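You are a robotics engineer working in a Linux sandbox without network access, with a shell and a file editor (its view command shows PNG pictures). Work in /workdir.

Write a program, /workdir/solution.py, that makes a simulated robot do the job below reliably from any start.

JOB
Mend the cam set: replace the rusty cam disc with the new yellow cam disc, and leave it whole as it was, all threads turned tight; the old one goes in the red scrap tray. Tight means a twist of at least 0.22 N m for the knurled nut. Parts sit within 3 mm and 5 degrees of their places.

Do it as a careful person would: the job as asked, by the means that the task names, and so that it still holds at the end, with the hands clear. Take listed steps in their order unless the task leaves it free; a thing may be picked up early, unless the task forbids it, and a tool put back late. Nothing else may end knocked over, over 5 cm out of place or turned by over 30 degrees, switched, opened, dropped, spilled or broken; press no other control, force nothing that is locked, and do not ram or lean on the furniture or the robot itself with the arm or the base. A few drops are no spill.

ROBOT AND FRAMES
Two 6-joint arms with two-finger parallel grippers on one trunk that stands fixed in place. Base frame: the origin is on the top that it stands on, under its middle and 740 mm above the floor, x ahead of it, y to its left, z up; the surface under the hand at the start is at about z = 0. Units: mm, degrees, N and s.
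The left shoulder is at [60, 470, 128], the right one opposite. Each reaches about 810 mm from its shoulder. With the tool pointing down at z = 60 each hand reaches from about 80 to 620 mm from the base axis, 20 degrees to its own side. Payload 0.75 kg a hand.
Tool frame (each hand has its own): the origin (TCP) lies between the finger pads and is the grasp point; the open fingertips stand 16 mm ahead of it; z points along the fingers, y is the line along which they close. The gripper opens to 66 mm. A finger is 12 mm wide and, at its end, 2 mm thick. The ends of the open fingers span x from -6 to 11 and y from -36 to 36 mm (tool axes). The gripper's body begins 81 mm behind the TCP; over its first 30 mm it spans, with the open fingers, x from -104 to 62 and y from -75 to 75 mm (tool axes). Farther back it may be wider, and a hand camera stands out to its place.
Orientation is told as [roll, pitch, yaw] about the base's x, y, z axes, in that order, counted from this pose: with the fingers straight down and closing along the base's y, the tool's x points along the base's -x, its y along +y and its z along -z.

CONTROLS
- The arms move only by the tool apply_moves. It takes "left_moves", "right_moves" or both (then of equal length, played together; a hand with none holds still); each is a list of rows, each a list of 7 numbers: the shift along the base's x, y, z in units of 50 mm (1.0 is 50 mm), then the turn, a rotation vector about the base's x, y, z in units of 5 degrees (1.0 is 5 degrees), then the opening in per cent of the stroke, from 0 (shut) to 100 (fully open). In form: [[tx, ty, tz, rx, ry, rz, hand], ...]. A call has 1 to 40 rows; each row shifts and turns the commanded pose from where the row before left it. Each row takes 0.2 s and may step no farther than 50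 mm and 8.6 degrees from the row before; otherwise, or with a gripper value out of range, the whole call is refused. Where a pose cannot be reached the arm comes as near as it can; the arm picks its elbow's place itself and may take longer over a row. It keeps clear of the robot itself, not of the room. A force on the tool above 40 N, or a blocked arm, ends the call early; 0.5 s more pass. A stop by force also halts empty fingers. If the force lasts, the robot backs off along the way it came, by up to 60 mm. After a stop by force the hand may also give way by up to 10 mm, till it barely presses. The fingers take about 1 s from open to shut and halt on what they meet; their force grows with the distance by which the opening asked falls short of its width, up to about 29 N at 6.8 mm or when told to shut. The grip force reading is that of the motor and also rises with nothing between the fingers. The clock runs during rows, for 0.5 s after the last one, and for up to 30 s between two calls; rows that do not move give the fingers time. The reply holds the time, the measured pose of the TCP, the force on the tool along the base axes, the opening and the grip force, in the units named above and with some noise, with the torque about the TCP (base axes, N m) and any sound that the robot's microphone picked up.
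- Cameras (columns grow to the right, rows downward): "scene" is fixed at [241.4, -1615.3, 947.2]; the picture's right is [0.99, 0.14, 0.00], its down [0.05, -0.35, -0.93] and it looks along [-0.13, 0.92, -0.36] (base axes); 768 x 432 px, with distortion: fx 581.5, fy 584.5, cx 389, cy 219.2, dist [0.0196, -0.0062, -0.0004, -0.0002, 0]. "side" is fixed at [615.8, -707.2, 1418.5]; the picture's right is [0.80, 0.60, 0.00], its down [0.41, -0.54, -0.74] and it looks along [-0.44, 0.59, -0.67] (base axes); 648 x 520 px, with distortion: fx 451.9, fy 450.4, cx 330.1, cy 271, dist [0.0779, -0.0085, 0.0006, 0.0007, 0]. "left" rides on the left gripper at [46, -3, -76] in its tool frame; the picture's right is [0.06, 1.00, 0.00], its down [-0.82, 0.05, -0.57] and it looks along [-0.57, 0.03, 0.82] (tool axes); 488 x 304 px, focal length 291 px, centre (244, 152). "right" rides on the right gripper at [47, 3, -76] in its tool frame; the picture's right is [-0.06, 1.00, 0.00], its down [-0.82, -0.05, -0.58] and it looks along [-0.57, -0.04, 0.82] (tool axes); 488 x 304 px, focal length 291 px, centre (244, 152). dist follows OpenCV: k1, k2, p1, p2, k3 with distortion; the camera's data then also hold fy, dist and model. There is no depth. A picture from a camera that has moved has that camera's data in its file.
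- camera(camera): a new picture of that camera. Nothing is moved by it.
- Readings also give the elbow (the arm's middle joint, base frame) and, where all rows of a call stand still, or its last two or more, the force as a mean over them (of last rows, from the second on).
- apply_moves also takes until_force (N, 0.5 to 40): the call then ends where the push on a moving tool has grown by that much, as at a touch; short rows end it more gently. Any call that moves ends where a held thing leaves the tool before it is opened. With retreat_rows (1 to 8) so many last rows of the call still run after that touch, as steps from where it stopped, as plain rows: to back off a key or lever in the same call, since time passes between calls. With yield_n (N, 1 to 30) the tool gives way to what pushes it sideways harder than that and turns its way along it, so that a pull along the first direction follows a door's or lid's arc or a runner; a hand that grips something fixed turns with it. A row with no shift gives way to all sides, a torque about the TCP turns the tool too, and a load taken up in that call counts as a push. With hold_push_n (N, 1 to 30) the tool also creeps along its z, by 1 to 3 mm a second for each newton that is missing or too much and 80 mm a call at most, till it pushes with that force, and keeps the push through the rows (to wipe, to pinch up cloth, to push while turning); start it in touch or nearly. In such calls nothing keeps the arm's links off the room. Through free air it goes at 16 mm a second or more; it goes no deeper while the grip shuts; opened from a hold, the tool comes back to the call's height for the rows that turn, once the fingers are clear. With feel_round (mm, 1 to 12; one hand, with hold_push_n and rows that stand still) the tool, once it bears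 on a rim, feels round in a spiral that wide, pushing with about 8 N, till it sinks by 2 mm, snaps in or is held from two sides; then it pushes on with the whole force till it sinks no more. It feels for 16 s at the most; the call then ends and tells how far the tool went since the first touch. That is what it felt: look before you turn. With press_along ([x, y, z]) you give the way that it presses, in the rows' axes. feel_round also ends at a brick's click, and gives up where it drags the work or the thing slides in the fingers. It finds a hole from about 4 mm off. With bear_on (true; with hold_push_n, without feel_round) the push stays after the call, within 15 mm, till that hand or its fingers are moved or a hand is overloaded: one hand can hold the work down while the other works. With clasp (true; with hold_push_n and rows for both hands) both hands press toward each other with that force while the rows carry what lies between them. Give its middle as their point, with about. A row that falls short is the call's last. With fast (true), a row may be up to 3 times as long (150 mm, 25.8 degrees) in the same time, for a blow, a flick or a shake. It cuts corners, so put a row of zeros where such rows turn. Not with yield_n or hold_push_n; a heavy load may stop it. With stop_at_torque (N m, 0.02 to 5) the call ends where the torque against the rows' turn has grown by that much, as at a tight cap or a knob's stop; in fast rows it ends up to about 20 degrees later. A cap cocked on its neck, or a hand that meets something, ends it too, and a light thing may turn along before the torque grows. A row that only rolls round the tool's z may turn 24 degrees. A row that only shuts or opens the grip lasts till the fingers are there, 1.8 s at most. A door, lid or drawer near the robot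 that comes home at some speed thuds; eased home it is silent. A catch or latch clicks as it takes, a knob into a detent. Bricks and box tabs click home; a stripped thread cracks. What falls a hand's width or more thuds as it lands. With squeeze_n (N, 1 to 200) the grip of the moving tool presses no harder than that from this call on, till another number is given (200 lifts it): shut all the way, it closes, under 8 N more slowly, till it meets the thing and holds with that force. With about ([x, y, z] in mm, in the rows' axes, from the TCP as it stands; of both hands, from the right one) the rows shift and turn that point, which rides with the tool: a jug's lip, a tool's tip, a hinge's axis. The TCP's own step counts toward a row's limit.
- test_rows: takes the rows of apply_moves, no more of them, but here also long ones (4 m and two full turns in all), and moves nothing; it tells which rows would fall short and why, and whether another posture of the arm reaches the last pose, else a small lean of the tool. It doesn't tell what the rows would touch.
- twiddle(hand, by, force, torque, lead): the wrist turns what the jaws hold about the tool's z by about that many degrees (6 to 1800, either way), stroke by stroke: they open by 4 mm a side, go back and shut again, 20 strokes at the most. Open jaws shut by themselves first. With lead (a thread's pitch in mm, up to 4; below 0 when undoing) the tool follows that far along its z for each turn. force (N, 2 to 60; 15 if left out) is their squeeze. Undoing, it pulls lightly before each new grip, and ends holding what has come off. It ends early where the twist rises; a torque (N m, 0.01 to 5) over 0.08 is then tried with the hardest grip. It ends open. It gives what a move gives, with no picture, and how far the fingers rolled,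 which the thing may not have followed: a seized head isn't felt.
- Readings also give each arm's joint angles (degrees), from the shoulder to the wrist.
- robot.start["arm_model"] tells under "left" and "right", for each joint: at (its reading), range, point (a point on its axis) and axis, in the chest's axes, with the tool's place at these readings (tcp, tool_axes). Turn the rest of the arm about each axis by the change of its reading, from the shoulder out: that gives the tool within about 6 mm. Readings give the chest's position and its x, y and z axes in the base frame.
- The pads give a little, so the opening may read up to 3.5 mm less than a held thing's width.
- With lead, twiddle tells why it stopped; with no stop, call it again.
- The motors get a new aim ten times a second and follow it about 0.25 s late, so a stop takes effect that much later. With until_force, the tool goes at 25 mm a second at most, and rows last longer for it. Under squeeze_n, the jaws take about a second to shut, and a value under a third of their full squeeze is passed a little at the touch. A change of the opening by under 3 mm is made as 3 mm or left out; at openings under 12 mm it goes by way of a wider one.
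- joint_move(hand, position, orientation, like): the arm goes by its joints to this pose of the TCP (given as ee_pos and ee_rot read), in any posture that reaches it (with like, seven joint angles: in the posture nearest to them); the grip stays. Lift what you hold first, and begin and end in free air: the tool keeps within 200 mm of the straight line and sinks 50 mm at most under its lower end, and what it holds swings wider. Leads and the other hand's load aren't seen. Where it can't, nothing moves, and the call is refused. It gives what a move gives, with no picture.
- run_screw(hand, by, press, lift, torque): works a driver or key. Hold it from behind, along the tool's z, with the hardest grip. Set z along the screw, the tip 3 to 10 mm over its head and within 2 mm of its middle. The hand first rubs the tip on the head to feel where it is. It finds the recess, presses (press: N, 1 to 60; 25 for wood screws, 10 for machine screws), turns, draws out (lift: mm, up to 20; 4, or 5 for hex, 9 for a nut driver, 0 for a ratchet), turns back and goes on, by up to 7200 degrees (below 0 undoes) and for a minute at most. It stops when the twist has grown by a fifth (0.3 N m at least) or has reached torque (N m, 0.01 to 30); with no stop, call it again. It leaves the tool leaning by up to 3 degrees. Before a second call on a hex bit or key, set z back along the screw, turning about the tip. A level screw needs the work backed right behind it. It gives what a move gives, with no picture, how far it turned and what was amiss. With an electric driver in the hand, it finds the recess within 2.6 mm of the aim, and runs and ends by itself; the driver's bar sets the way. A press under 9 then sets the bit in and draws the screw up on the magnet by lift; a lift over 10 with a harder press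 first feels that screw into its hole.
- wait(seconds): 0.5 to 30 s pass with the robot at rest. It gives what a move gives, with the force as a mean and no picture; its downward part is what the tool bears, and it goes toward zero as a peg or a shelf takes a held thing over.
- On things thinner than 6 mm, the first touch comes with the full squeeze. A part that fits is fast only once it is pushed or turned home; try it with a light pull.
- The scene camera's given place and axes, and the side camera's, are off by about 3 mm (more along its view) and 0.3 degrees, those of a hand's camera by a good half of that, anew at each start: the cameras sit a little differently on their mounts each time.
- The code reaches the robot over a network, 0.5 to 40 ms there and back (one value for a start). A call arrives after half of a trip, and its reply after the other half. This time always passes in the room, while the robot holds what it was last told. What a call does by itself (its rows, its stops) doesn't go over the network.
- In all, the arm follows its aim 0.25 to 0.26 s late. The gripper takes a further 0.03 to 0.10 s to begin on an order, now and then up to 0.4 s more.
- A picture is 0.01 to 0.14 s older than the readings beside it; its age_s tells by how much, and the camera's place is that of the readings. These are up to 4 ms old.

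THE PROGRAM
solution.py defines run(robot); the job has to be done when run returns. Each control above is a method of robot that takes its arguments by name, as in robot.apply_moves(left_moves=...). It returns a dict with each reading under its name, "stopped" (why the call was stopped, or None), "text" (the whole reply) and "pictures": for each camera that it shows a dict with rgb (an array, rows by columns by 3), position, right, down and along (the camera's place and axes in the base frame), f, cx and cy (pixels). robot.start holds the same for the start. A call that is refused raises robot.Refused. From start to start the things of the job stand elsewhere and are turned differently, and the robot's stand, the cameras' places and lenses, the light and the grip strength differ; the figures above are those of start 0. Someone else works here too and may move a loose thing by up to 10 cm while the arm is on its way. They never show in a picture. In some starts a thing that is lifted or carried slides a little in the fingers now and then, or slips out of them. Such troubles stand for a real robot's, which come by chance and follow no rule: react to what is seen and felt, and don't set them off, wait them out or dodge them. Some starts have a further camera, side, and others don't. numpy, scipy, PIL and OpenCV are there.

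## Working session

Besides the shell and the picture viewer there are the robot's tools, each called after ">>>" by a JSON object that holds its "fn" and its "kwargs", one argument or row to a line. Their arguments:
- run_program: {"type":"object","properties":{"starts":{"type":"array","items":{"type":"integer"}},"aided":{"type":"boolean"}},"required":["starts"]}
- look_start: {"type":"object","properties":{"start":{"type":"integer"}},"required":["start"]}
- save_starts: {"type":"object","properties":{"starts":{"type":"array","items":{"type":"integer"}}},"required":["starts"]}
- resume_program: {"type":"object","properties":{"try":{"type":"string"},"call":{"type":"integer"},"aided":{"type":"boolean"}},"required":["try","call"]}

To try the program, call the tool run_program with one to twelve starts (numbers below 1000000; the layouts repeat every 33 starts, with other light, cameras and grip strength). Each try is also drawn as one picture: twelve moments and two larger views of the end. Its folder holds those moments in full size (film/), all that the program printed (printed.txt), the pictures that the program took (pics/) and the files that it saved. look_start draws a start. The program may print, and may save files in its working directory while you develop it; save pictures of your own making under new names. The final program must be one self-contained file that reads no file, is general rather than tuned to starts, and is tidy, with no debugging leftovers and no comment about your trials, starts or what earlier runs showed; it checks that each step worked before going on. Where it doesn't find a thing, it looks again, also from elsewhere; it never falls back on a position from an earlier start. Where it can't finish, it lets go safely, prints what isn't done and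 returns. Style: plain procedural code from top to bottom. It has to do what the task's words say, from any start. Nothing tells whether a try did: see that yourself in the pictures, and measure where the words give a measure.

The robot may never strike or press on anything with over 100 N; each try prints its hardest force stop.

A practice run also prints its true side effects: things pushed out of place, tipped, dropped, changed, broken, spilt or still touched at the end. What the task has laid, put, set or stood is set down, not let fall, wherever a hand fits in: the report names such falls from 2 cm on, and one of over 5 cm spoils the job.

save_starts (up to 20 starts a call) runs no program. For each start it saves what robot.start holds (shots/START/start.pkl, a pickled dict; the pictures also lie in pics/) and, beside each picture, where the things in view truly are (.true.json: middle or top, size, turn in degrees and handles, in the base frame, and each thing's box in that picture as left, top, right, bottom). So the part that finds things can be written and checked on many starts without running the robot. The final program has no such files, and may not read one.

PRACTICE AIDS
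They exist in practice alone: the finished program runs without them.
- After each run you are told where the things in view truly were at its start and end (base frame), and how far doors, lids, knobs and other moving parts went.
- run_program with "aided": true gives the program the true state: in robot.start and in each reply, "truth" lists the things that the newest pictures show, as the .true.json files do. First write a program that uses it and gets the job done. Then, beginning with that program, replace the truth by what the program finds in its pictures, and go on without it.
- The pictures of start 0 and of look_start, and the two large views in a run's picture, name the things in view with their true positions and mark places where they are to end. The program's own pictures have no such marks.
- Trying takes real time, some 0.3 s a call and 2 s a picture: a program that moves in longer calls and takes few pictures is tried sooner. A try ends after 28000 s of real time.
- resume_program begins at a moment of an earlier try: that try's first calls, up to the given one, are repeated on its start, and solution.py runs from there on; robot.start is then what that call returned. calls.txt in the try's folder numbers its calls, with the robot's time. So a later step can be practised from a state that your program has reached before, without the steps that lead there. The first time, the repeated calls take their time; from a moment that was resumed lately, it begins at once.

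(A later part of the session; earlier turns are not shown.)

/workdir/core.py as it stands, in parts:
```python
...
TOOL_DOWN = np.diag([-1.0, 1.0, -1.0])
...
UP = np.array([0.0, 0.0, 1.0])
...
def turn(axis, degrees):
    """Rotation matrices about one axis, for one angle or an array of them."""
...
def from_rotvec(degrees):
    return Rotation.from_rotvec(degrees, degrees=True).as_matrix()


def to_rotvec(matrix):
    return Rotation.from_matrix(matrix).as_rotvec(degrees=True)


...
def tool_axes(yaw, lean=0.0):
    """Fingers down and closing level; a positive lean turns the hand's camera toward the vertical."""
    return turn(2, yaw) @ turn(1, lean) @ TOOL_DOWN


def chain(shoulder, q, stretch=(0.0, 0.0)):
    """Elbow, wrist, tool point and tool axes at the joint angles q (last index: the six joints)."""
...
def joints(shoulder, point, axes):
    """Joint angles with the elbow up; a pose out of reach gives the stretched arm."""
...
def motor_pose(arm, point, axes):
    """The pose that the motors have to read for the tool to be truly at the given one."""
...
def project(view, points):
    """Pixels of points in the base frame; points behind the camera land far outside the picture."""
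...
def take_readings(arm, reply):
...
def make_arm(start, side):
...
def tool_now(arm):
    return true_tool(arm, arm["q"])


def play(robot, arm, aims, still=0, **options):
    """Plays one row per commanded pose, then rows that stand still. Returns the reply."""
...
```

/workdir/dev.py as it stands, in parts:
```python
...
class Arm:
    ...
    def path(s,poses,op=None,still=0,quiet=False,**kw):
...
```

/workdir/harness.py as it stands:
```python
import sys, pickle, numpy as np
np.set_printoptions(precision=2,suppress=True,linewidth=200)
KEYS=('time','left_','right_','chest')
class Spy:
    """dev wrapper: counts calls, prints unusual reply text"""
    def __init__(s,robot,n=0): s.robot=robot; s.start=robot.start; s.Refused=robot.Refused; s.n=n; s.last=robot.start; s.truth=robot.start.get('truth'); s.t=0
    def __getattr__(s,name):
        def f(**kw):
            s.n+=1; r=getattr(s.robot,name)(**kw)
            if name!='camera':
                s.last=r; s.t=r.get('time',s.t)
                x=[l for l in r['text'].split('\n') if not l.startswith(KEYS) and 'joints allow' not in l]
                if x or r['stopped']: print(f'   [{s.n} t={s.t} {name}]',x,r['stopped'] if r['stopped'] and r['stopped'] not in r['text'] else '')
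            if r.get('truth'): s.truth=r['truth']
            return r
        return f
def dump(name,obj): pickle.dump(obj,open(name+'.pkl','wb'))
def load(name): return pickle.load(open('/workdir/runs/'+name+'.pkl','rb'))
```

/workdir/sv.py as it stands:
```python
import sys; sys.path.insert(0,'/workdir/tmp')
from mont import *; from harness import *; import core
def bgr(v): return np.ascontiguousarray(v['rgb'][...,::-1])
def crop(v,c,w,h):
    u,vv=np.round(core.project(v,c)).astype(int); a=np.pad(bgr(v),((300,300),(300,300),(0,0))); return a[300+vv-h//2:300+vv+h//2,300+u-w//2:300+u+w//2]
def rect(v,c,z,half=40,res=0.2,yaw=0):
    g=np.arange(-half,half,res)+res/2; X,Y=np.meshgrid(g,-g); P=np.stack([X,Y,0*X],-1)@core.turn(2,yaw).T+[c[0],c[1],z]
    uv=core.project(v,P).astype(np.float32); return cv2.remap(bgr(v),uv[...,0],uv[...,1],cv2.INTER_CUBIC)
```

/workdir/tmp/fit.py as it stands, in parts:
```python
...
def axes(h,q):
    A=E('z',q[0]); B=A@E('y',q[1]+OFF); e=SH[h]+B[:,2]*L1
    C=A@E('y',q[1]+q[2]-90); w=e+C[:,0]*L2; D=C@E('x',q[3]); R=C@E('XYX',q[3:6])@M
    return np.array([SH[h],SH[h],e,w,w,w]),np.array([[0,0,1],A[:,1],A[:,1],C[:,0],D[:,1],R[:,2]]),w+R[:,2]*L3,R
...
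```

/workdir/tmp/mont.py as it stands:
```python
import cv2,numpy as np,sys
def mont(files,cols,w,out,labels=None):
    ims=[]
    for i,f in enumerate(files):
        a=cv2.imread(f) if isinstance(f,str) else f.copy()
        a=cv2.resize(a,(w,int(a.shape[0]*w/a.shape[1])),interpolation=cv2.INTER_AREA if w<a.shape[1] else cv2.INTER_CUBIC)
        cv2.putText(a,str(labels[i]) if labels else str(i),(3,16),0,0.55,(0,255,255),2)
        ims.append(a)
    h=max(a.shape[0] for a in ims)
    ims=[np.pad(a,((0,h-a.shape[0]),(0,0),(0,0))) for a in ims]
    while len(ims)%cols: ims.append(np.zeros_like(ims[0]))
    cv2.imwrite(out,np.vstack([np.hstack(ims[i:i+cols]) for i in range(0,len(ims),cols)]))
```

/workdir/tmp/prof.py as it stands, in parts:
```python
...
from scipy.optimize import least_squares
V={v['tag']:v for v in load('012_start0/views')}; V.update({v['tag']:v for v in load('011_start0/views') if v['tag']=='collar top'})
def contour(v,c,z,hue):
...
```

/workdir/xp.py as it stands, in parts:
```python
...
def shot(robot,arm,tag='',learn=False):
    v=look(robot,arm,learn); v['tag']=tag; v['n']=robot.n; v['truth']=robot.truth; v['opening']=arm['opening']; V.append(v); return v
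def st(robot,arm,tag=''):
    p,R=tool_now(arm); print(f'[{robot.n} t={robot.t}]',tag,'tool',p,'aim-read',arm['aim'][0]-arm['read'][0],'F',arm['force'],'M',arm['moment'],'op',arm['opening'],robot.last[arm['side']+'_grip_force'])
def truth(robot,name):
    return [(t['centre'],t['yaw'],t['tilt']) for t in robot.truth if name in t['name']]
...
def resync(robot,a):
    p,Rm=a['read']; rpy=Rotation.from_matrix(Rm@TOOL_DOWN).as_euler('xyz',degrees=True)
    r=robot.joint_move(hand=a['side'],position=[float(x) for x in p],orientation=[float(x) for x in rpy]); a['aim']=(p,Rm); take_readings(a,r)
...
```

View /workdir/tmp/m.png

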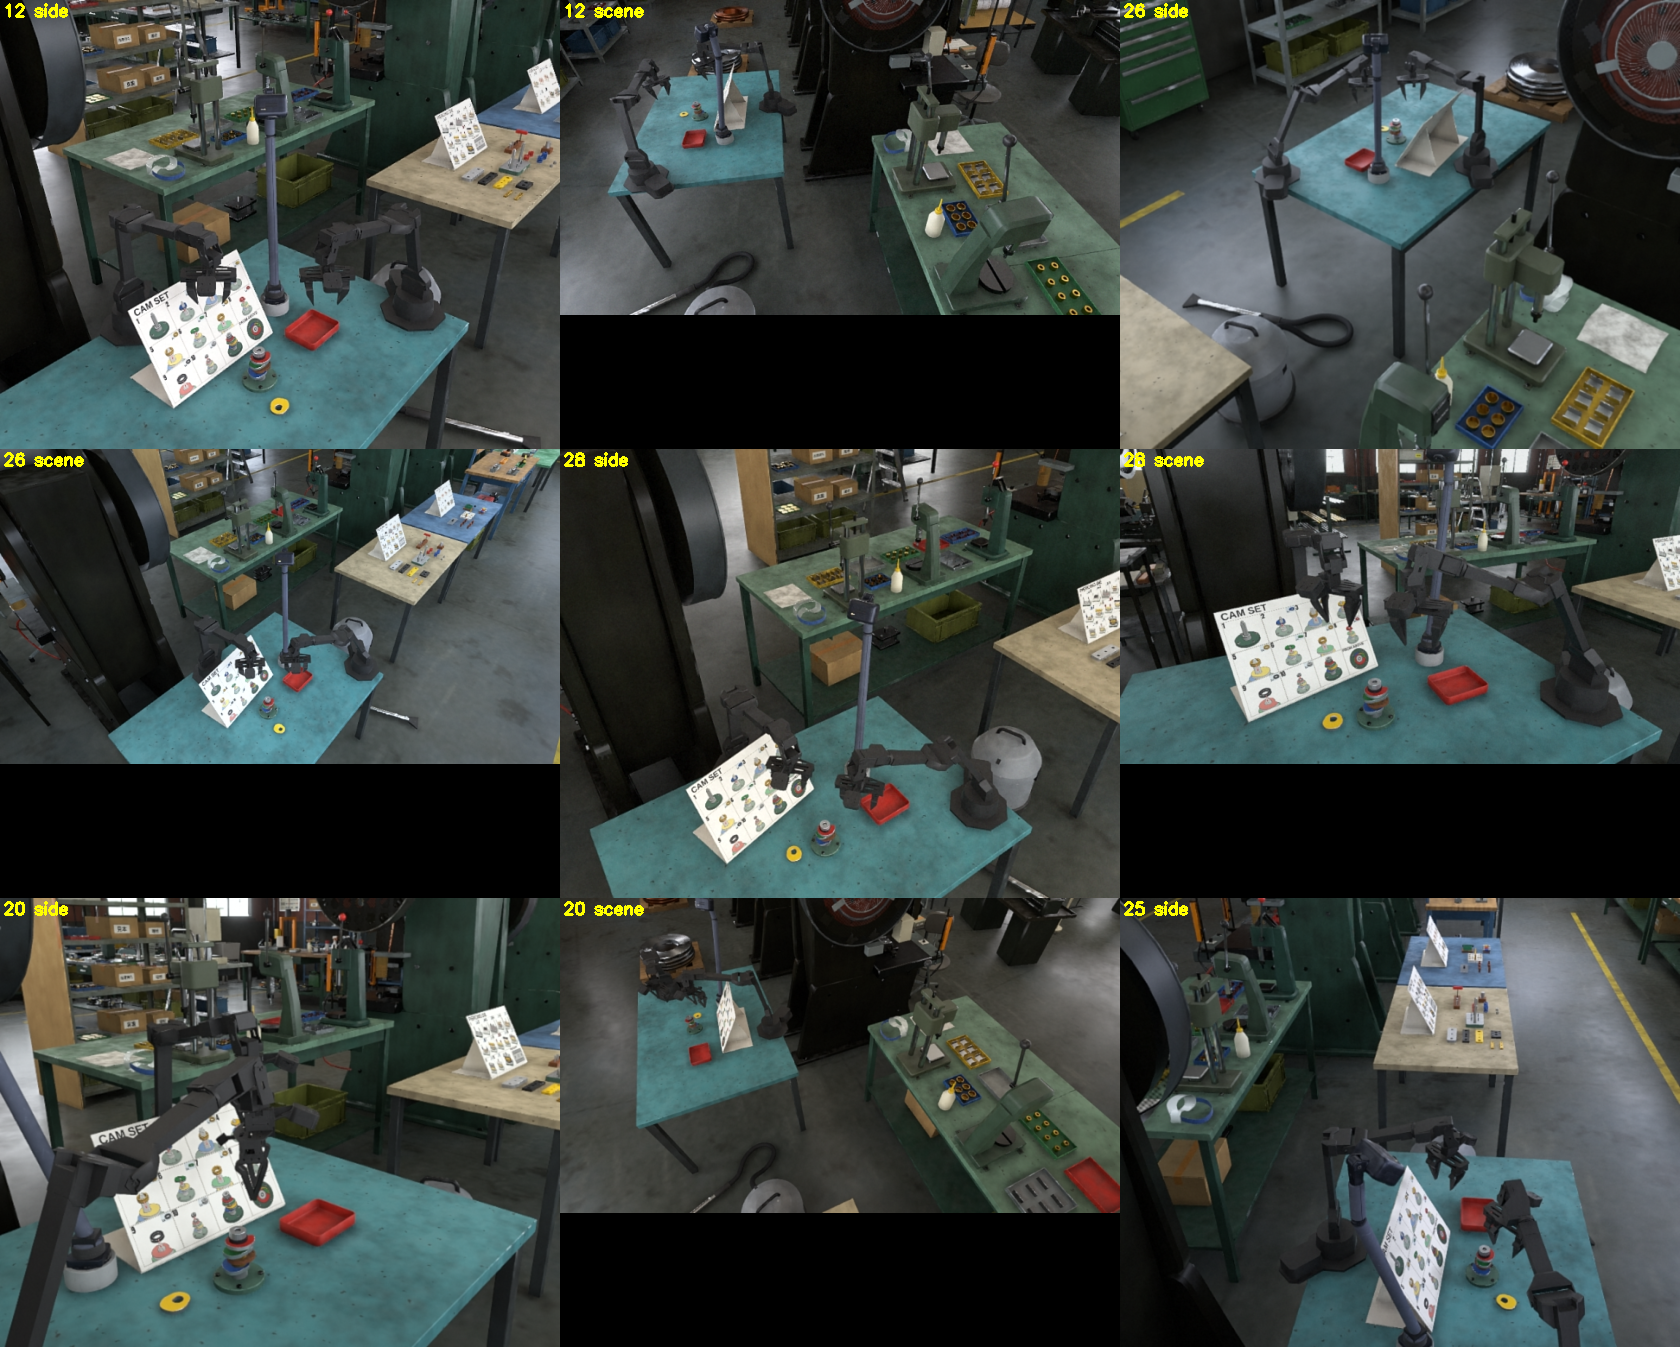

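```bash
cd /workdir && cat > parts.py <<'EOF'
from core import *

# ---------------------------------------------------------------- the parts
# Edge of each top face as (angle, radius) corners, edge and flat of the bore there, thickness.
LOBE = [(-94, 22.4), (-25, 35.5), (25, 35.5), (94, 22.4)]
SHAPES = {
    "nut": {"outline": [(0, 16.3)], "bore": 6.2, "flat": None, "thick": 14},
    "collar": {"outline": [(0, 18.9)], "bore": 10.4, "flat": None, "thick": 8},
    "spacer": {"outline": [(0, 15.7)], "bore": 10.4, "flat": None, "thick": 10},
    "red": {"outline": [(-1.5, 20.4), (45, 20.4), (336, 33.4), (344, 33.4)], "bore": 11.4, "flat": 9.05, "thick": 8},
    "green": {"outline": [(a + b, r) for b in (0, 180) for a, r in ((-20, 32.4), (20, 32.4), (68, 21.4), (112, 21.4))],
              "bore": 11.4, "flat": 9.05, "thick": 8},
    "yellow": {"outline": LOBE, "bore": 11.4, "flat": 9.05, "thick": 8},
    "rusty": {"outline": LOBE, "bore": 10.4, "flat": 8.2, "thick": 8},
}


def rims(kind, step=5):
    """The outer and the inner edge of a part's top face, in the part's own axes."""
    shape, angles = SHAPES[kind], np.arange(0, 360, step)
    rays = turn(2, angles)[..., 0]
    outer = np.interp(angles, *np.transpose(shape["outline"]), period=360)
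    inner = np.minimum(shape["bore"], (shape["flat"] or 99) / np.maximum(-rays[:, 1], 0.01))
    return rays * outer[:, None], rays * inner[:, None]


def edge_points(kind):
    """Points along both edges of the top face, and the directions that lead off the face there."""
    outer, inner = rims(kind)
    points = np.vstack([outer, inner[::2]])
    along = np.vstack([np.roll(outer, -1, 0) - np.roll(outer, 1, 0), (np.roll(inner, 1, 0) - np.roll(inner, -1, 0))[::2]])
    normals = np.cross(along, UP)
    return points, normals / np.linalg.norm(normals, axis=1, keepdims=True)


def colours_at(view, points):
    """The picture's colours at points in the base frame (two leading indices); NaN outside the picture."""
    if "smooth" not in view:
        view["smooth"] = cv2.GaussianBlur(view["rgb"].astype(np.float32), (0, 0), 0.7)
    uv = project(view, points).astype(np.float32) - 0.5
    return cv2.remap(view["smooth"], uv[..., 0], uv[..., 1], cv2.INTER_LINEAR, borderValue=(np.nan,) * 3)


def likeness(kind, rgb):
    """From -1 to 1: how well each colour suits a thing of this kind."""
    r, g, b = np.moveaxis(np.log(rgb + 8.0), -1, 0)
    warm, cool, light = r - g, g - b, (r + g + b) / 3
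    margins = {
        "yellow": [(cool - 0.3) / 0.2, (0.5 - warm) / 0.15, (warm + 0.1) / 0.1],
        "spacer": [(cool - 0.2) / 0.2, (0.6 - warm) / 0.15, (warm + 0.1) / 0.1],
        "rusty": [(warm - 0.12) / 0.15, (0.85 - warm) / 0.15, (cool - 0.1) / 0.15],
        "red": [(warm - 0.25) / 0.2, (0.25 + 0.1 * warm - cool) / 0.12],
        "green": [(cool - 0.17) / 0.12, (-warm - 0.25) / 0.15],
        "collar": [(warm + 0.22) / 0.12, (0.25 - warm) / 0.1, (0.25 - np.abs(cool)) / 0.1, (4.6 - light) / 0.3],
        "nut": [(warm + 0.22) / 0.12, (0.25 - warm) / 0.1, (0.25 - np.abs(cool)) / 0.1, (light - 4.3) / 0.3],
    }[kind]
    return np.nan_to_num(np.clip(np.min(margins, axis=0), -1, 1))


def match_shape(view, kind, centre, axes, reach, yaws):
    """The best score, top centre and axes of a part that lies within reach of the centre, in the plane of the axes."""
    res, size = (0.75 if reach < 30 else 1.5), max(r for _, r in SHAPES[kind]["outline"]) + 5
    n, m = int((reach + size) / res), int(size / res)
    grid = np.stack([*np.meshgrid(np.arange(-n, n + 1), np.arange(-n, n + 1)), np.zeros((2 * n + 1,) * 2)], axis=-1) * res
    suits = likeness(kind, colours_at(view, centre + grid @ axes.T)).astype(np.float32)
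    best = (-1.0, centre, axes)
    for yaw in yaws:
        face = np.zeros((2 * m + 1,) * 2, np.uint8)
        cv2.fillPoly(face, [np.round(((rim @ turn(2, yaw).T)[:, :2] / res + m) * 16).astype(np.int32) for rim in rims(kind)], 1, shift=4)
        around = (cv2.distanceTransform(1 - face, cv2.DIST_L2, 3) < 4.5 / res) & (face == 0)
        scores = cv2.matchTemplate(suits, (face / face.sum() - around / around.sum()).astype(np.float32) / 2, cv2.TM_CCORR)
        _, score, _, (u, v) = cv2.minMaxLoc(scores)
        if score > best[0]:
            best = (score, centre + axes @ grid[v + m, u + m], axes @ turn(2, yaw))
    return best


def find_edges(view, kind, centre, axes, span):
    """Model points, the pixels where the face's colour ends near each, and the edge's normal in the picture."""
    points, normals = edge_points(kind)
    outer, inner = rims(kind)
    face = np.nanmedian(colours_at(view, centre + np.array([inner + t * (outer - inner) for t in (0.35, 0.5, 0.65)]) @ axes.T), axis=(0, 1))
    if kind in ("collar", "spacer"):
        # Their sides look like their tops, so the lower edge bounds them where a side is in view.
        facing = np.sum((normals @ axes.T) * (view["at"] - centre - points @ axes.T), axis=1) > 0
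        points = points - np.outer(facing, UP) * (SHAPES[kind]["thick"] - 0.5)
        if kind == "spacer":
            points, normals = points[~facing], normals[~facing]
    steps = np.linspace(-span - 0.6, span + 0.6, 41)
    lines = centre + (points[:, None] + steps[:, None] * normals[:, None]) @ axes.T
    apart = np.linalg.norm(colours_at(view, lines) - face, axis=-1)
    rise = np.nan_to_num(apart[:, 4:] - apart[:, :-4], nan=0.0)
    weighed = rise / (1 + (np.nan_to_num(apart[:, :-4], nan=999) / (25 + 0.2 * np.linalg.norm(face))) ** 2)
    k = np.argmax(weighed, axis=1)
    rows = np.arange(len(k))
    for _ in range(6):
        k = np.clip(k + (rise[rows, np.minimum(k + 1, 36)] > rise[rows, k]), 0, 36)
    good = (k > 0) & (k < 36) & (rise[rows, k] > 6)
    pixels = project(view, lines[rows, k + 2])
    along = project(view, lines[rows, k + 2] + np.cross(UP, normals) @ axes.T) - pixels
    across = along[:, ::-1] * [1, -1] / np.maximum(np.linalg.norm(along, axis=1, keepdims=True), 1e-6)
    return points[good], pixels[good], across[good], len(points)


def fit_part(views, kind, centre, axes, spread):
    """Refines a part's top centre and axes from its edges. The spread (mm and degrees, in the part's axes) tells
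    how far each may be off. Also gives the share of the edge that was found where the model has it."""
    def pose(x):
        return centre + axes @ x[:3], axes @ from_rotvec(x[3:])

    def misses(x, found):
        c, r = pose(x)
        return np.concatenate([np.sum((project(view, c + points @ r.T) - pixels) * across, axis=1)
                               for view, (points, pixels, across, _) in zip(views, found)])

    x = np.zeros(6)
    for span, soft in ((2.6, 2.0), (1.8, 1.0), (1.4, 0.6)):
        found = [find_edges(view, kind, *pose(x), span) for view in views]
        x = least_squares(lambda x: np.r_[np.arcsinh(misses(x, found) / soft) * soft ** 0.5, x / spread], x, x_scale=spread,
                          loss="soft_l1", max_nfev=12).x
    return *pose(x), np.sum(np.abs(misses(x, found)) < 1.2) / sum(f[3] for f in found)


def yaw_of(axes):
    return np.degrees(np.arctan2(axes[1, 0], axes[0, 0]))
EOF
cat > tmp/tf.py <<'EOF'
import sys,time,warnings; sys.path.insert(0,'/workdir')
from sv import *; from parts import *
V={v['tag']:v for v in load('012_start0/views')}; V.update({v['tag']:v for v in load('011_start0/views') if 'collar' in v['tag']}); V.update({v['tag']:v for v in load('009_start0/views') if v['tag'] in('nut held','nut above','nut top')})
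def draw(v,kind,c,R,w=190):
    im=cv2.resize(bgr(v),None,fx=2,fy=2,interpolation=cv2.INTER_CUBIC)
    for p in project(v,c+edge_points(kind)[0]@R.T): cv2.circle(im,tuple(np.round(p*2-0.5).astype(int)),1,(255,0,255),-1)
    u,vv=np.round(project(v,c)*2).astype(int); return np.pad(im,((300,300),(300,300),(0,0)))[300+vv-w:300+vv+w,300+u-w:300+u+w]
FLAT=np.array([5,5,.05,.05,.05,10]); ims=[];ls=[]
for name,kind,P in (('nut','nut',(230,-120)),('collar','collar',(190,-45)),('red','red',(275,-45)),('spacer1','spacer',(300,-130)),('spacer2','spacer',(315,-215)),('green','green',(240,-205)),('rusty','rusty',(235,-300)),('yellow','yellow',(142,-287))):
    for t in ('top','above'):
        v=V.get(name+' '+t)
        if v is None: continue
        t0=time.time(); s,c,R=match_shape(v,kind,np.array([*P,SHAPES[kind]['thick']]),np.eye(3),60,range(0,360,8) if SHAPES[kind]['flat'] else [0]); t1=time.time()
        c2,R2,q=fit_part([v],kind,c,R,FLAT); print(name,t,'%.2f'%s,c[:2],round(yaw_of(R)),'->',c2,'%.1f q %.2f'%(yaw_of(R2),q),'%.2f %.2f'%(t1-t0,time.time()-t1))
        if t=='above' and name!='spacer2': ims.append(draw(v,kind,c2,R2)); ls.append(name)
    for t in ('held','held2','low'):
        v=V.get(name+' '+t)
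        if v is None: continue
        p,T=v['tool']; R0=T@TOOL_DOWN; c0=p+T[:,2]*(14-SHAPES[kind]['thick'])
        s,c,R=match_shape(v,kind,c0,R0,10,range(-12,13,4) if SHAPES[kind]['flat'] else [0])
        c2,R2,q=fit_part([v],kind,c,R,np.array([3,3,3,.7,6,6])); print('   ',name,t,'%.2f'%s,T.T@(c2-p),to_rotvec(R0.T@R2),'q %.2f'%q)
        if t=='held' and name!='spacer2': ims.append(draw(v,kind,c2,R2)); ls.append(name)
mont(ims,4,380,'tmp/m.png',ls)
EOF
python3 tmp/tf.py
```

```text
nut top 0.89 [ 231.5 -120. ] 0 -> [ 231.21 -119.32   14.01] 0.0 q 0.73 0.02 0.02
nut above 0.86 [ 231.5 -120. ] 0 -> [ 231.56 -119.98   14.03] -0.0 q 0.75 0.01 0.02
    nut held 0.76 [0.47 0.33 6.16] [-0.07 -0.95 -0.35] q 0.52
collar top 0.81 [193. -36.] 0 -> [193.17 -36.72   8.  ] -1.4 q 0.57 0.01 0.02
collar above 0.81 [193.  -37.5] 0 -> [193.05 -37.22   8.  ] -0.4 q 0.56 0.00 0.02
    collar held 0.58 [-6.1   0.67  9.92] [ 0.03 -3.93 -0.14] q 0.84
    collar low 0.53 [-5.89  0.89  9.9 ] [-1.03 -4.55 -1.43] q 0.82
red top 0.90 [273.5 -43.5] 88 -> [272.8  -43.53   8.02] 89.4 q 1.00 0.03 0.02
red above 0.93 [273.5 -43.5] 88 -> [273.14 -43.85   8.01] 87.6 q 0.96 0.02 0.02
    red held 0.81 [-0.43  4.51  9.37] [0.24 0.34 4.55] q 0.96
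    red held2 0.82 [-0.4   4.54  9.29] [0.15 0.56 4.42] q 0.96
    red low 0.82 [-0.4   4.55  9.31] [0.05 0.39 4.43] q 0.95
spacer1 top 0.87 [ 301.5 -127. ] 0 -> [ 301.52 -126.32   10.  ] 3.5 q 1.00 0.00 0.02
spacer1 above 0.80 [ 301.5 -128.5] 0 -> [ 301.86 -127.04   10.  ] -2.4 q 0.85 0.00 0.02
    spacer1 held 0.71 [-0.38  0.64  8.56] [-0.39 -1.64 -0.47] q 0.87
    spacer1 held2 0.74 [-0.26  0.61  8.42] [-0.28 -1.67  0.38] q 0.83
    spacer1 low 0.70 [-0.66  0.54  8.75] [-0.21 -0.58  0.52] q 0.85
spacer2 top 0.88 [ 315.  -210.5] 0 -> [ 315.09 -210.52   10.  ] -4.9 q 0.97 0.01 0.01
spacer2 above 0.82 [ 315. -212.] 0 -> [ 315.64 -211.14   10.  ] -0.0 q 0.90 0.00 0.01
    spacer2 held 0.56 [-2.36  0.6   6.34] [-0.34 -1.52 -0.09] q 0.88
    spacer2 held2 0.77 [-2.17  0.65  6.07] [-0.31 -1.17 -0.31] q 0.86
    spacer2 low 0.72 [-2.37  0.57  6.33] [-0.45 -1.4   0.03] q 0.86
green top 0.92 [ 238.5 -205. ] -96 -> [ 238.81 -204.54    8.01] -95.5 q 0.81 0.02 0.01
green above 0.88 [ 238.5 -205. ] 88 -> [ 238.91 -204.82    8.01] 85.1 q 0.89 0.02 0.01
    green held 0.81 [-0.71  0.53  8.83] [ 0.01  0.27 -0.53] q 0.89
    green held2 0.84 [-0.68  0.55  8.76] [ 0.27  0.45 -0.63] q 0.91
    green low 0.84 [-0.72  0.53  8.88] [ 0.05  0.36 -0.59] q 0.83
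rusty top 0.91 [ 235.  -301.5] 88 -> [ 234.98 -300.85    8.05] 85.5 q 0.76 0.02 0.02
rusty above 0.93 [ 235.  -301.5] 88 -> [ 234.96 -301.13    8.03] 85.6 q 0.82 0.02 0.02
    rusty held 0.81 [2.82 0.4  5.87] [ 0.38 -0.08  0.16] q 0.65
    rusty held2 0.81 [2.77 0.36 6.14] [ 0.68 -0.65  0.32] q 0.71
    rusty low 0.83 [2.71 0.43 6.09] [ 0.29 -0.24 -0.09] q 0.74
yellow top 0.92 [ 139. -281.] -56 -> [ 138.37 -281.21    8.01] -49.8 q 0.91 0.02 0.02
```

View /workdir/tmp/m.png

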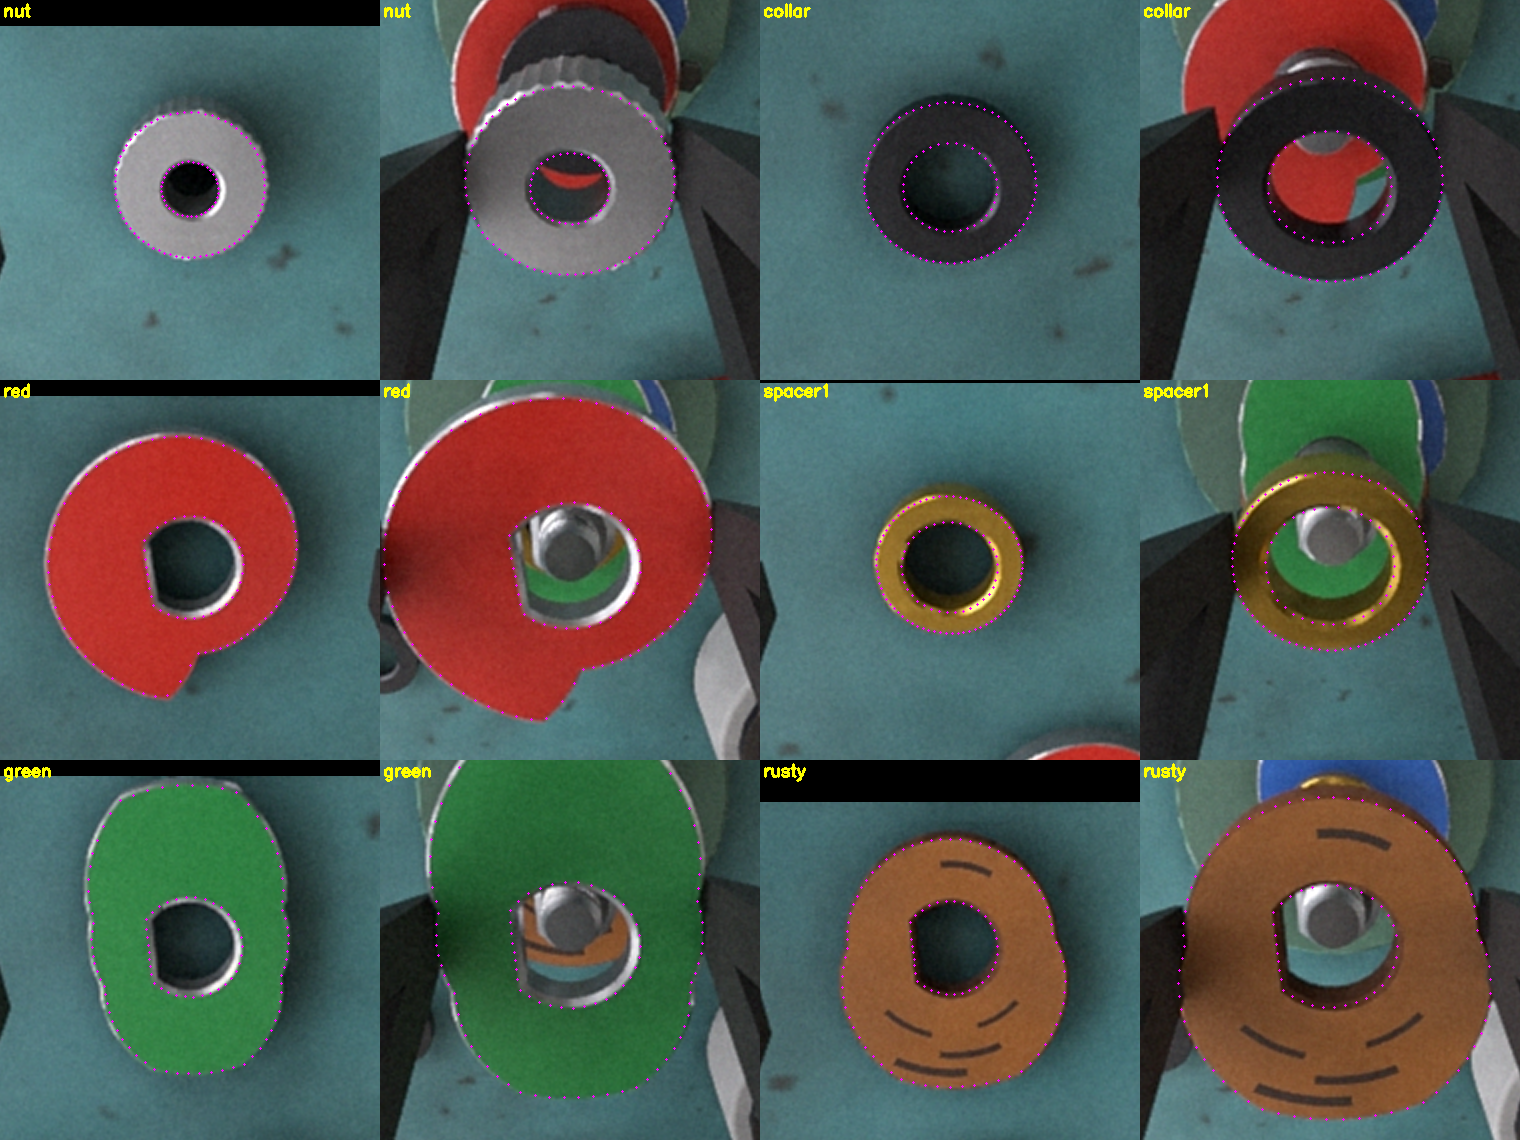

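```bash
cd /workdir && sed -i 's/uv = project(view, points).astype(np.float32) - 0.5/uv = project(view, points).astype(np.float32)/' parts.py && cat > solution.py <<'EOF'
import sys,time; sys.path.insert(0,'/workdir')
from xp import *
def run(robot):
    robot=Spy(robot,0); a=make_arm(robot.start,'right'); L=[]
    rng=np.random.default_rng(1)
    def step(q,n=1,still=0):
        q0=joints(a['shoulder'],*a['aim'])
        play(robot,a,[chain(a['shoulder'],q0+(q-q0)*t)[2:] for t in np.arange(1,n+1)/n],still); L.append((q.copy(),a['q'].copy(),n,a['force'].copy()))
    q=joints(a['shoulder'],np.array([330,-330,200.]),tool_axes(30)); step(q,12,2); resync(robot,a); q=joints(a['shoulder'],*a['aim']); q00=q.copy()
    for d in [0.15]*14+[-0.15]*24+[0.15]*10: q=q+d; step(q)
    for i in range(70):
        q=q00+rng.normal(size=6)*rng.choice([0.5,1,3]); step(q,int(np.abs(q-L[-1][0]).sum()/5)+1)
    for i in range(3): step(q)
    dump('fr',L)
EOF
```

```text
(no output)
```

>>> {"fn": "run_program", "kwargs": {
  "starts": [0,3],
  "aided": true
}}

```text
start 0: the program ran to its end; ended at 112 s after 123 calls; force stops 0; side effects: none; picture: runs/013_start0/film.png
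truly, at the start (base frame, mm): blue cam disc middle [89.0, -119.0, 34.0], turned 85.0 degrees; yellow cam disc middle [171.0, -232.0, 4.0], turned -44.0 degrees; green cam disc middle [95.0, -114.0, 70.0], turned 85.0 degrees; red cam disc middle [99.0, -112.0, 88.0], turned 85.0 degrees; thrust collar middle [95.0, -114.0, 96.0], turned 85.0 degrees; knurled nut middle [95.0, -114.0, 107.0], turned 85.0 degrees; rusty cam disc middle [95.0, -108.0, 52.0], turned 85.0 degrees; scrap top [110.0, 155.0, 4.0], turned 85.0 degrees
truly, at the end (base frame, mm): blue cam disc middle [89.0, -119.0, 34.0], turned 85.0 degrees; yellow cam disc middle [171.0, -232.0, 4.0], turned -44.0 degrees; green cam disc middle [95.0, -114.0, 70.0], turned 85.0 degrees; red cam disc middle [99.0, -112.0, 88.0], turned 85.0 degrees; thrust collar middle [95.0, -114.0, 96.0], turned 85.0 degrees; knurled nut middle [95.0, -114.0, 107.0], turned 85.0 degrees; rusty cam disc middle [95.0, -108.0, 52.0], turned 85.0 degrees; scrap top [110.0, 155.0, 4.0], turned 85.0 degrees

start 3: the program ran to its end; ended at 116 s after 123 calls; force stops 0; side effects: none; picture: runs/013_start3/film.png
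truly, at the start (base frame, mm): blue cam disc middle [94.0, -122.0, 34.0], turned 91.0 degrees; cam spacer middle [99.0, -117.0, 43.0], turned 91.0 degrees; yellow cam disc middle [93.0, -221.0, 4.0], turned -172.0 degrees; green cam disc middle [99.0, -117.0, 70.0], turned 91.0 degrees; cam spacer middle [99.0, -117.0, 79.0], turned 91.0 degrees; red cam disc middle [103.0, -114.0, 88.0], turned 91.0 degrees; thrust collar middle [99.0, -117.0, 96.0], turned 91.0 degrees; knurled nut middle [99.0, -117.0, 107.0], turned 91.0 degrees; rusty cam disc middle [99.0, -110.0, 52.0], turned 91.0 degrees; scrap top [86.0, 153.0, 4.0], turned 91.0 degrees
truly, at the end (base frame, mm): blue cam disc middle [94.0, -122.0, 34.0], turned 91.0 degrees; cam spacer middle [99.0, -117.0, 43.0], turned 91.0 degrees; yellow cam disc middle [93.0, -221.0, 4.0], turned -172.0 degrees; green cam disc middle [99.0, -117.0, 70.0], turned 91.0 degrees; cam spacer middle [99.0, -117.0, 79.0], turned 91.0 degrees; red cam disc middle [103.0, -114.0, 88.0], turned 91.0 degrees; thrust collar middle [99.0, -117.0, 96.0], turned 91.0 degrees; knurled nut middle [99.0, -117.0, 107.0], turned 91.0 degrees; rusty cam disc middle [99.0, -110.0, 52.0], turned 91.0 degrees; scrap top [86.0, 153.0, 4.0], turned 91.0 degrees
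```

```bash
cd /workdir && cat > tmp/plot.py <<'EOF'
import cv2,numpy as np
def plot(series,w=520,h=220,title='',lim=None,dots=True):
    im=np.full((h,w,3),255,np.uint8); X=np.concatenate([s[0] for s in series]); Y=np.concatenate([s[1] for s in series])
    x0,x1=X.min(),X.max()+1e-9; y0,y1=lim or (Y.min(),Y.max()+1e-9); f=lambda x,y:(int(30+(x-x0)/(x1-x0)*(w-40)),int(h-12-(y-y0)/(y1-y0)*(h-28)))
    if y0<0<y1: cv2.line(im,f(x0,0),f(x1,0),(200,200,200))
    for s,c in zip(series,[(200,0,0),(0,0,220),(0,150,0),(0,0,0)]):
        P=[f(x,y) for x,y in zip(s[0],s[1])]
        for i,p in enumerate(P):
            cv2.circle(im,p,2,c,-1)
            if i and not dots: cv2.line(im,P[i-1],p,c)
    cv2.putText(im,f'{title} x {x0:.2f}..{x1:.2f} y {y0:.2f}..{y1:.2f}',(4,12),0,0.42,(0,0,0)); return im
EOF
cat > tmp/v.py <<'EOF'
import sys,os; sys.path.insert(0,'/workdir')
from sv import *; from plot import plot
rows=[]
for j in range(6):
    r=[]
    D=[]
    for s in (0,3):
        L=load(f'013_start{s}/fr'); qa=np.array([l[0] for l in L]); qr=np.array([l[1] for l in L]); D.append((qa,qr))
    r.append(plot([(np.arange(48),(qr-qa[0])[1:49,j]) for qa,qr in D]+[(np.arange(48),(D[0][0]-D[0][0][0])[1:49,j])],title=f'j{j} ramp',h=170,dots=False))
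    r.append(plot([(np.diff(qr[:,j])[49:],(qa-qr)[50:,j]) for qa,qr in D],title='lag vs move',h=170))
    r.append(plot([(np.arange(len(qa)),(qa-qr)[:,j]) for qa,qr in D],title='lag vs n',h=170))
    rows.append(np.hstack(r))
cv2.imwrite('tmp/m.png',np.vstack(rows))
EOF
python3 tmp/v.py
```

```text
(no output)
```

View /workdir/tmp/m.png

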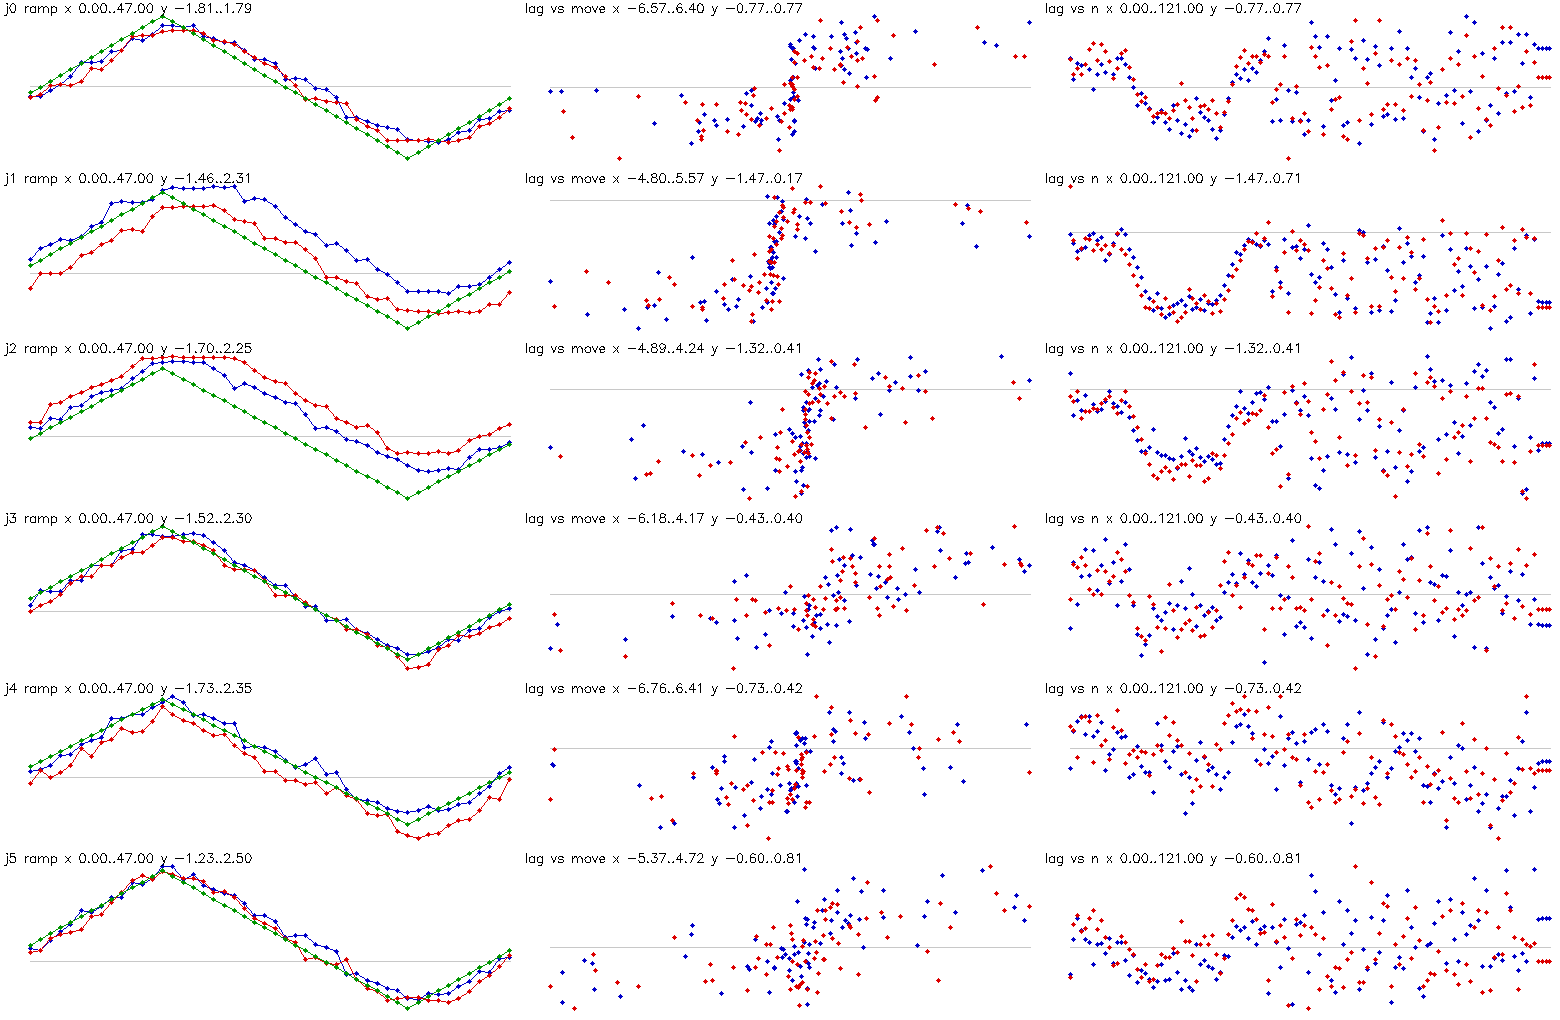

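```bash
cd /workdir
cat > motion.py <<'EOF'
from core import *

# How far a joint's command leads its reading before friction lets it move, and how far gravity offsets it.
SLACK = np.array([0.35, 0.5, 0.42, 0.12, 0.13, 0.2])
SAG = np.array([0.0, -0.6, -0.4, 0.0, -0.15, 0.0])


def joints_for(arm, point, axes):
    return joints(arm["shoulder"], *motor_pose(arm, point, axes))


def drive(robot, arm, path, still=0, free=True, **options):
    """Takes the joints along a path, a row for each step. In free air it then corrects its idea of the command."""
    path = np.reshape(path, (-1, 6))
    lead = SLACK * np.clip(np.diff(np.vstack([arm["q"], path]), axis=0) / 0.12, -1, 1)
    points, axes = chain(arm["shoulder"], path + lead + SAG)[2:]
    points, axes = np.vstack([[arm["aim"][0]], points]), np.vstack([[arm["aim"][1]], axes])
    rows = [[*(points[k + 1] - points[k]) / 50, *to_rotvec(axes[k + 1] @ axes[k].T) / 5] for k in range(len(path))]
    rows = [[float(x) for x in (*row, arm["grip"])] for row in rows + [[0] * 6] * still]
    reply = robot.apply_moves(**{arm["side"] + "_moves": rows}, **options)
    take_readings(arm, reply)
    arm["aim"] = (points[-1], axes[-1])
    if "row's line" in reply["text"]:
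        t = np.linspace(0, len(path), 20 * len(path) + 1)
        line = np.stack([np.interp(t, np.arange(len(points)), points[:, k]) for k in range(3)], axis=1)
        k = np.argmin(np.linalg.norm(line - arm["read"][0], axis=1))
        arm["aim"] = (line[k], axes[int(round(t[k]))])
    elif reply["stopped"]:
        arm["aim"] = arm["read"]
    elif free and len(path):
        seen = np.clip(joints(arm["shoulder"], *arm["aim"]) - SAG - arm["q"], -SLACK, SLACK)
        arm["aim"] = chain(arm["shoulder"], arm["q"] + SAG + seen)[2:]
    return reply


def line_to(arm, point, axes, step=25.0):
    """A joint path along the straight line from where the tool is."""
    start, start_axes = tool_now(arm)
    swing = to_rotvec(axes @ start_axes.T)
    n = int(max(np.linalg.norm(point - start) / step, np.linalg.norm(swing) / 6)) + 1
    t = np.arange(1, n + 1)[:, None] / n
    return joints_for(arm, start + t * (point - start), from_rotvec(t * swing) @ start_axes)


def settle(robot, arm, point, axes, within=0.9, tries=6):
    """Creeps to a nearby pose in free air. Tells how far off the tool stays."""
    for k in range(tries + 1):
        now, now_axes = tool_now(arm)
        off = max(np.linalg.norm(now - point), np.linalg.norm(to_rotvec(now_axes @ axes.T)))
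        if off < within * (1 + 0.15 * k) or k == tries:
            arm["tries"] = k
            return off
        drive(robot, arm, line_to(arm, point, axes))
EOF
cat > solution.py <<'EOF'
import sys,time; sys.path.insert(0,'/workdir')
from xp import shot,st,truth,V,resync
from harness import *
from motion import *; from parts import *
FLAT=np.array([5,5,.05,.05,.05,10])
def go(robot,a,p,R,tol=None):
    p=np.array(p,float); q=joints_for(a,p,R); n=int(max(np.abs(q-a['q']).sum()/6,np.linalg.norm(p-tool_now(a)[0])/30))+1
    path=a['q']+(q-a['q'])*np.arange(1,n+1)[:,None]/n if n>5 else line_to(a,p,R)
    for k in range(0,len(path),40): drive(robot,a,path[k:k+40])
    e0=tool_now(a)[0]-p
    if tol: e=settle(robot,a,p,R,tol); print('    go err',e0,'->%.2f in %d'%(e,a['tries']))
def fetch(robot,a,kind,P,off):
    h=SHAPES[kind]['thick']; R=tool_axes(85); go(robot,a,(*P,150),R); go(robot,a,(*P,55),R); v=shot(robot,a,kind+' find')
    s,c,A=match_shape(v,kind,np.array([*P,h]),np.eye(3),60,(range(0,360,8) if kind!='green' else range(40,140,8)) if SHAPES[kind]['flat'] else [85])
    c,A,q=fit_part([v],kind,c,A,FLAT); c,A,q=fit_part([v],kind,c,A,FLAT); yaw=yaw_of(A) if SHAPES[kind]['flat'] else 85; print(kind,'%.2f %.2f'%(s,q),c,yaw)
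    R=tool_axes(yaw); g=c+turn(2,yaw)@[*off,0]; g[2]=0; go(robot,a,g+[0,0,32],R,1.2); go(robot,a,g+[0,0,18],R,0.9)
    a['grip']=0; drive(robot,a,[],1); st(robot,a,'shut'); go(robot,a,g+[0,0,150],R)
def in_hand(robot,a,kind,off):
    v=shot(robot,a,kind+' inhand'); p,T=v['tool']; R0=T@TOOL_DOWN; c0=p+T[:,2]*(18-SHAPES[kind]['thick'])-R0@[*off,0]
    s,c,R=match_shape(v,kind,c0,R0,10,range(-12,13,4) if SHAPES[kind]['flat'] else [0])
    for i in range(2): c,R,q=fit_part([v],kind,c,R,np.array([3,3,3,.7,6 if SHAPES[kind]['flat'] else 1,6]))
    if not SHAPES[kind]['flat']: R=R0
    print('  held %.2f %.2f'%(s,q),T.T@(c-p),to_rotvec(R0.T@R)); return T.T@(c-p),T.T@R
def run(robot):
    a,n=load('012_start0/state'); robot=Spy(robot,n); take_readings(a,robot.start); resync(robot,a)
    S=np.array([102.3,-116.0,0]); SY=85
    for kind,P,off,seat in (('yellow',(138,-281),(6,0),48),('spacer',(315,-210),(0,0),56),('green',(239,-205),(0,0),66),('spacer',(301,-126),(0,0),74),('red',(273,-44),(0,-4),84),('collar',(193,-37),(0,0),92)):
        fetch(robot,a,kind,P,off); h=SHAPES[kind]['thick']
        go(robot,a,S+[0,0,150],tool_axes(SY)); go(robot,a,S+[0,0,135],tool_axes(SY)); hp,hR=in_hand(robot,a,kind,off)
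        T=turn(2,SY)@hR.T; at=lambda z:S+[0,0,z+h]-T@hp
        go(robot,a,at(114),T,0.9); go(robot,a,at(102),T,0.9)
        drive(robot,a,line_to(a,at(seat-8),T,5),free=False,until_force=9); st(robot,a,'in'); print('   bottom at',tool_now(a)[0]-at(0))
        a['grip']=100 if SHAPES[kind]['flat'] else 70; drive(robot,a,[],1); st(robot,a,'open'); p=tool_now(a)[0]; go(robot,a,(p[0],p[1],135),T); shot(robot,a,kind+' done'); print(truth(robot,kind)); a['grip']=100;  go(robot,a,(p[0],p[1],150),T)
    dump('state',(a,robot.n)); dump('views',V)
EOF
```

```text
(no output)
```

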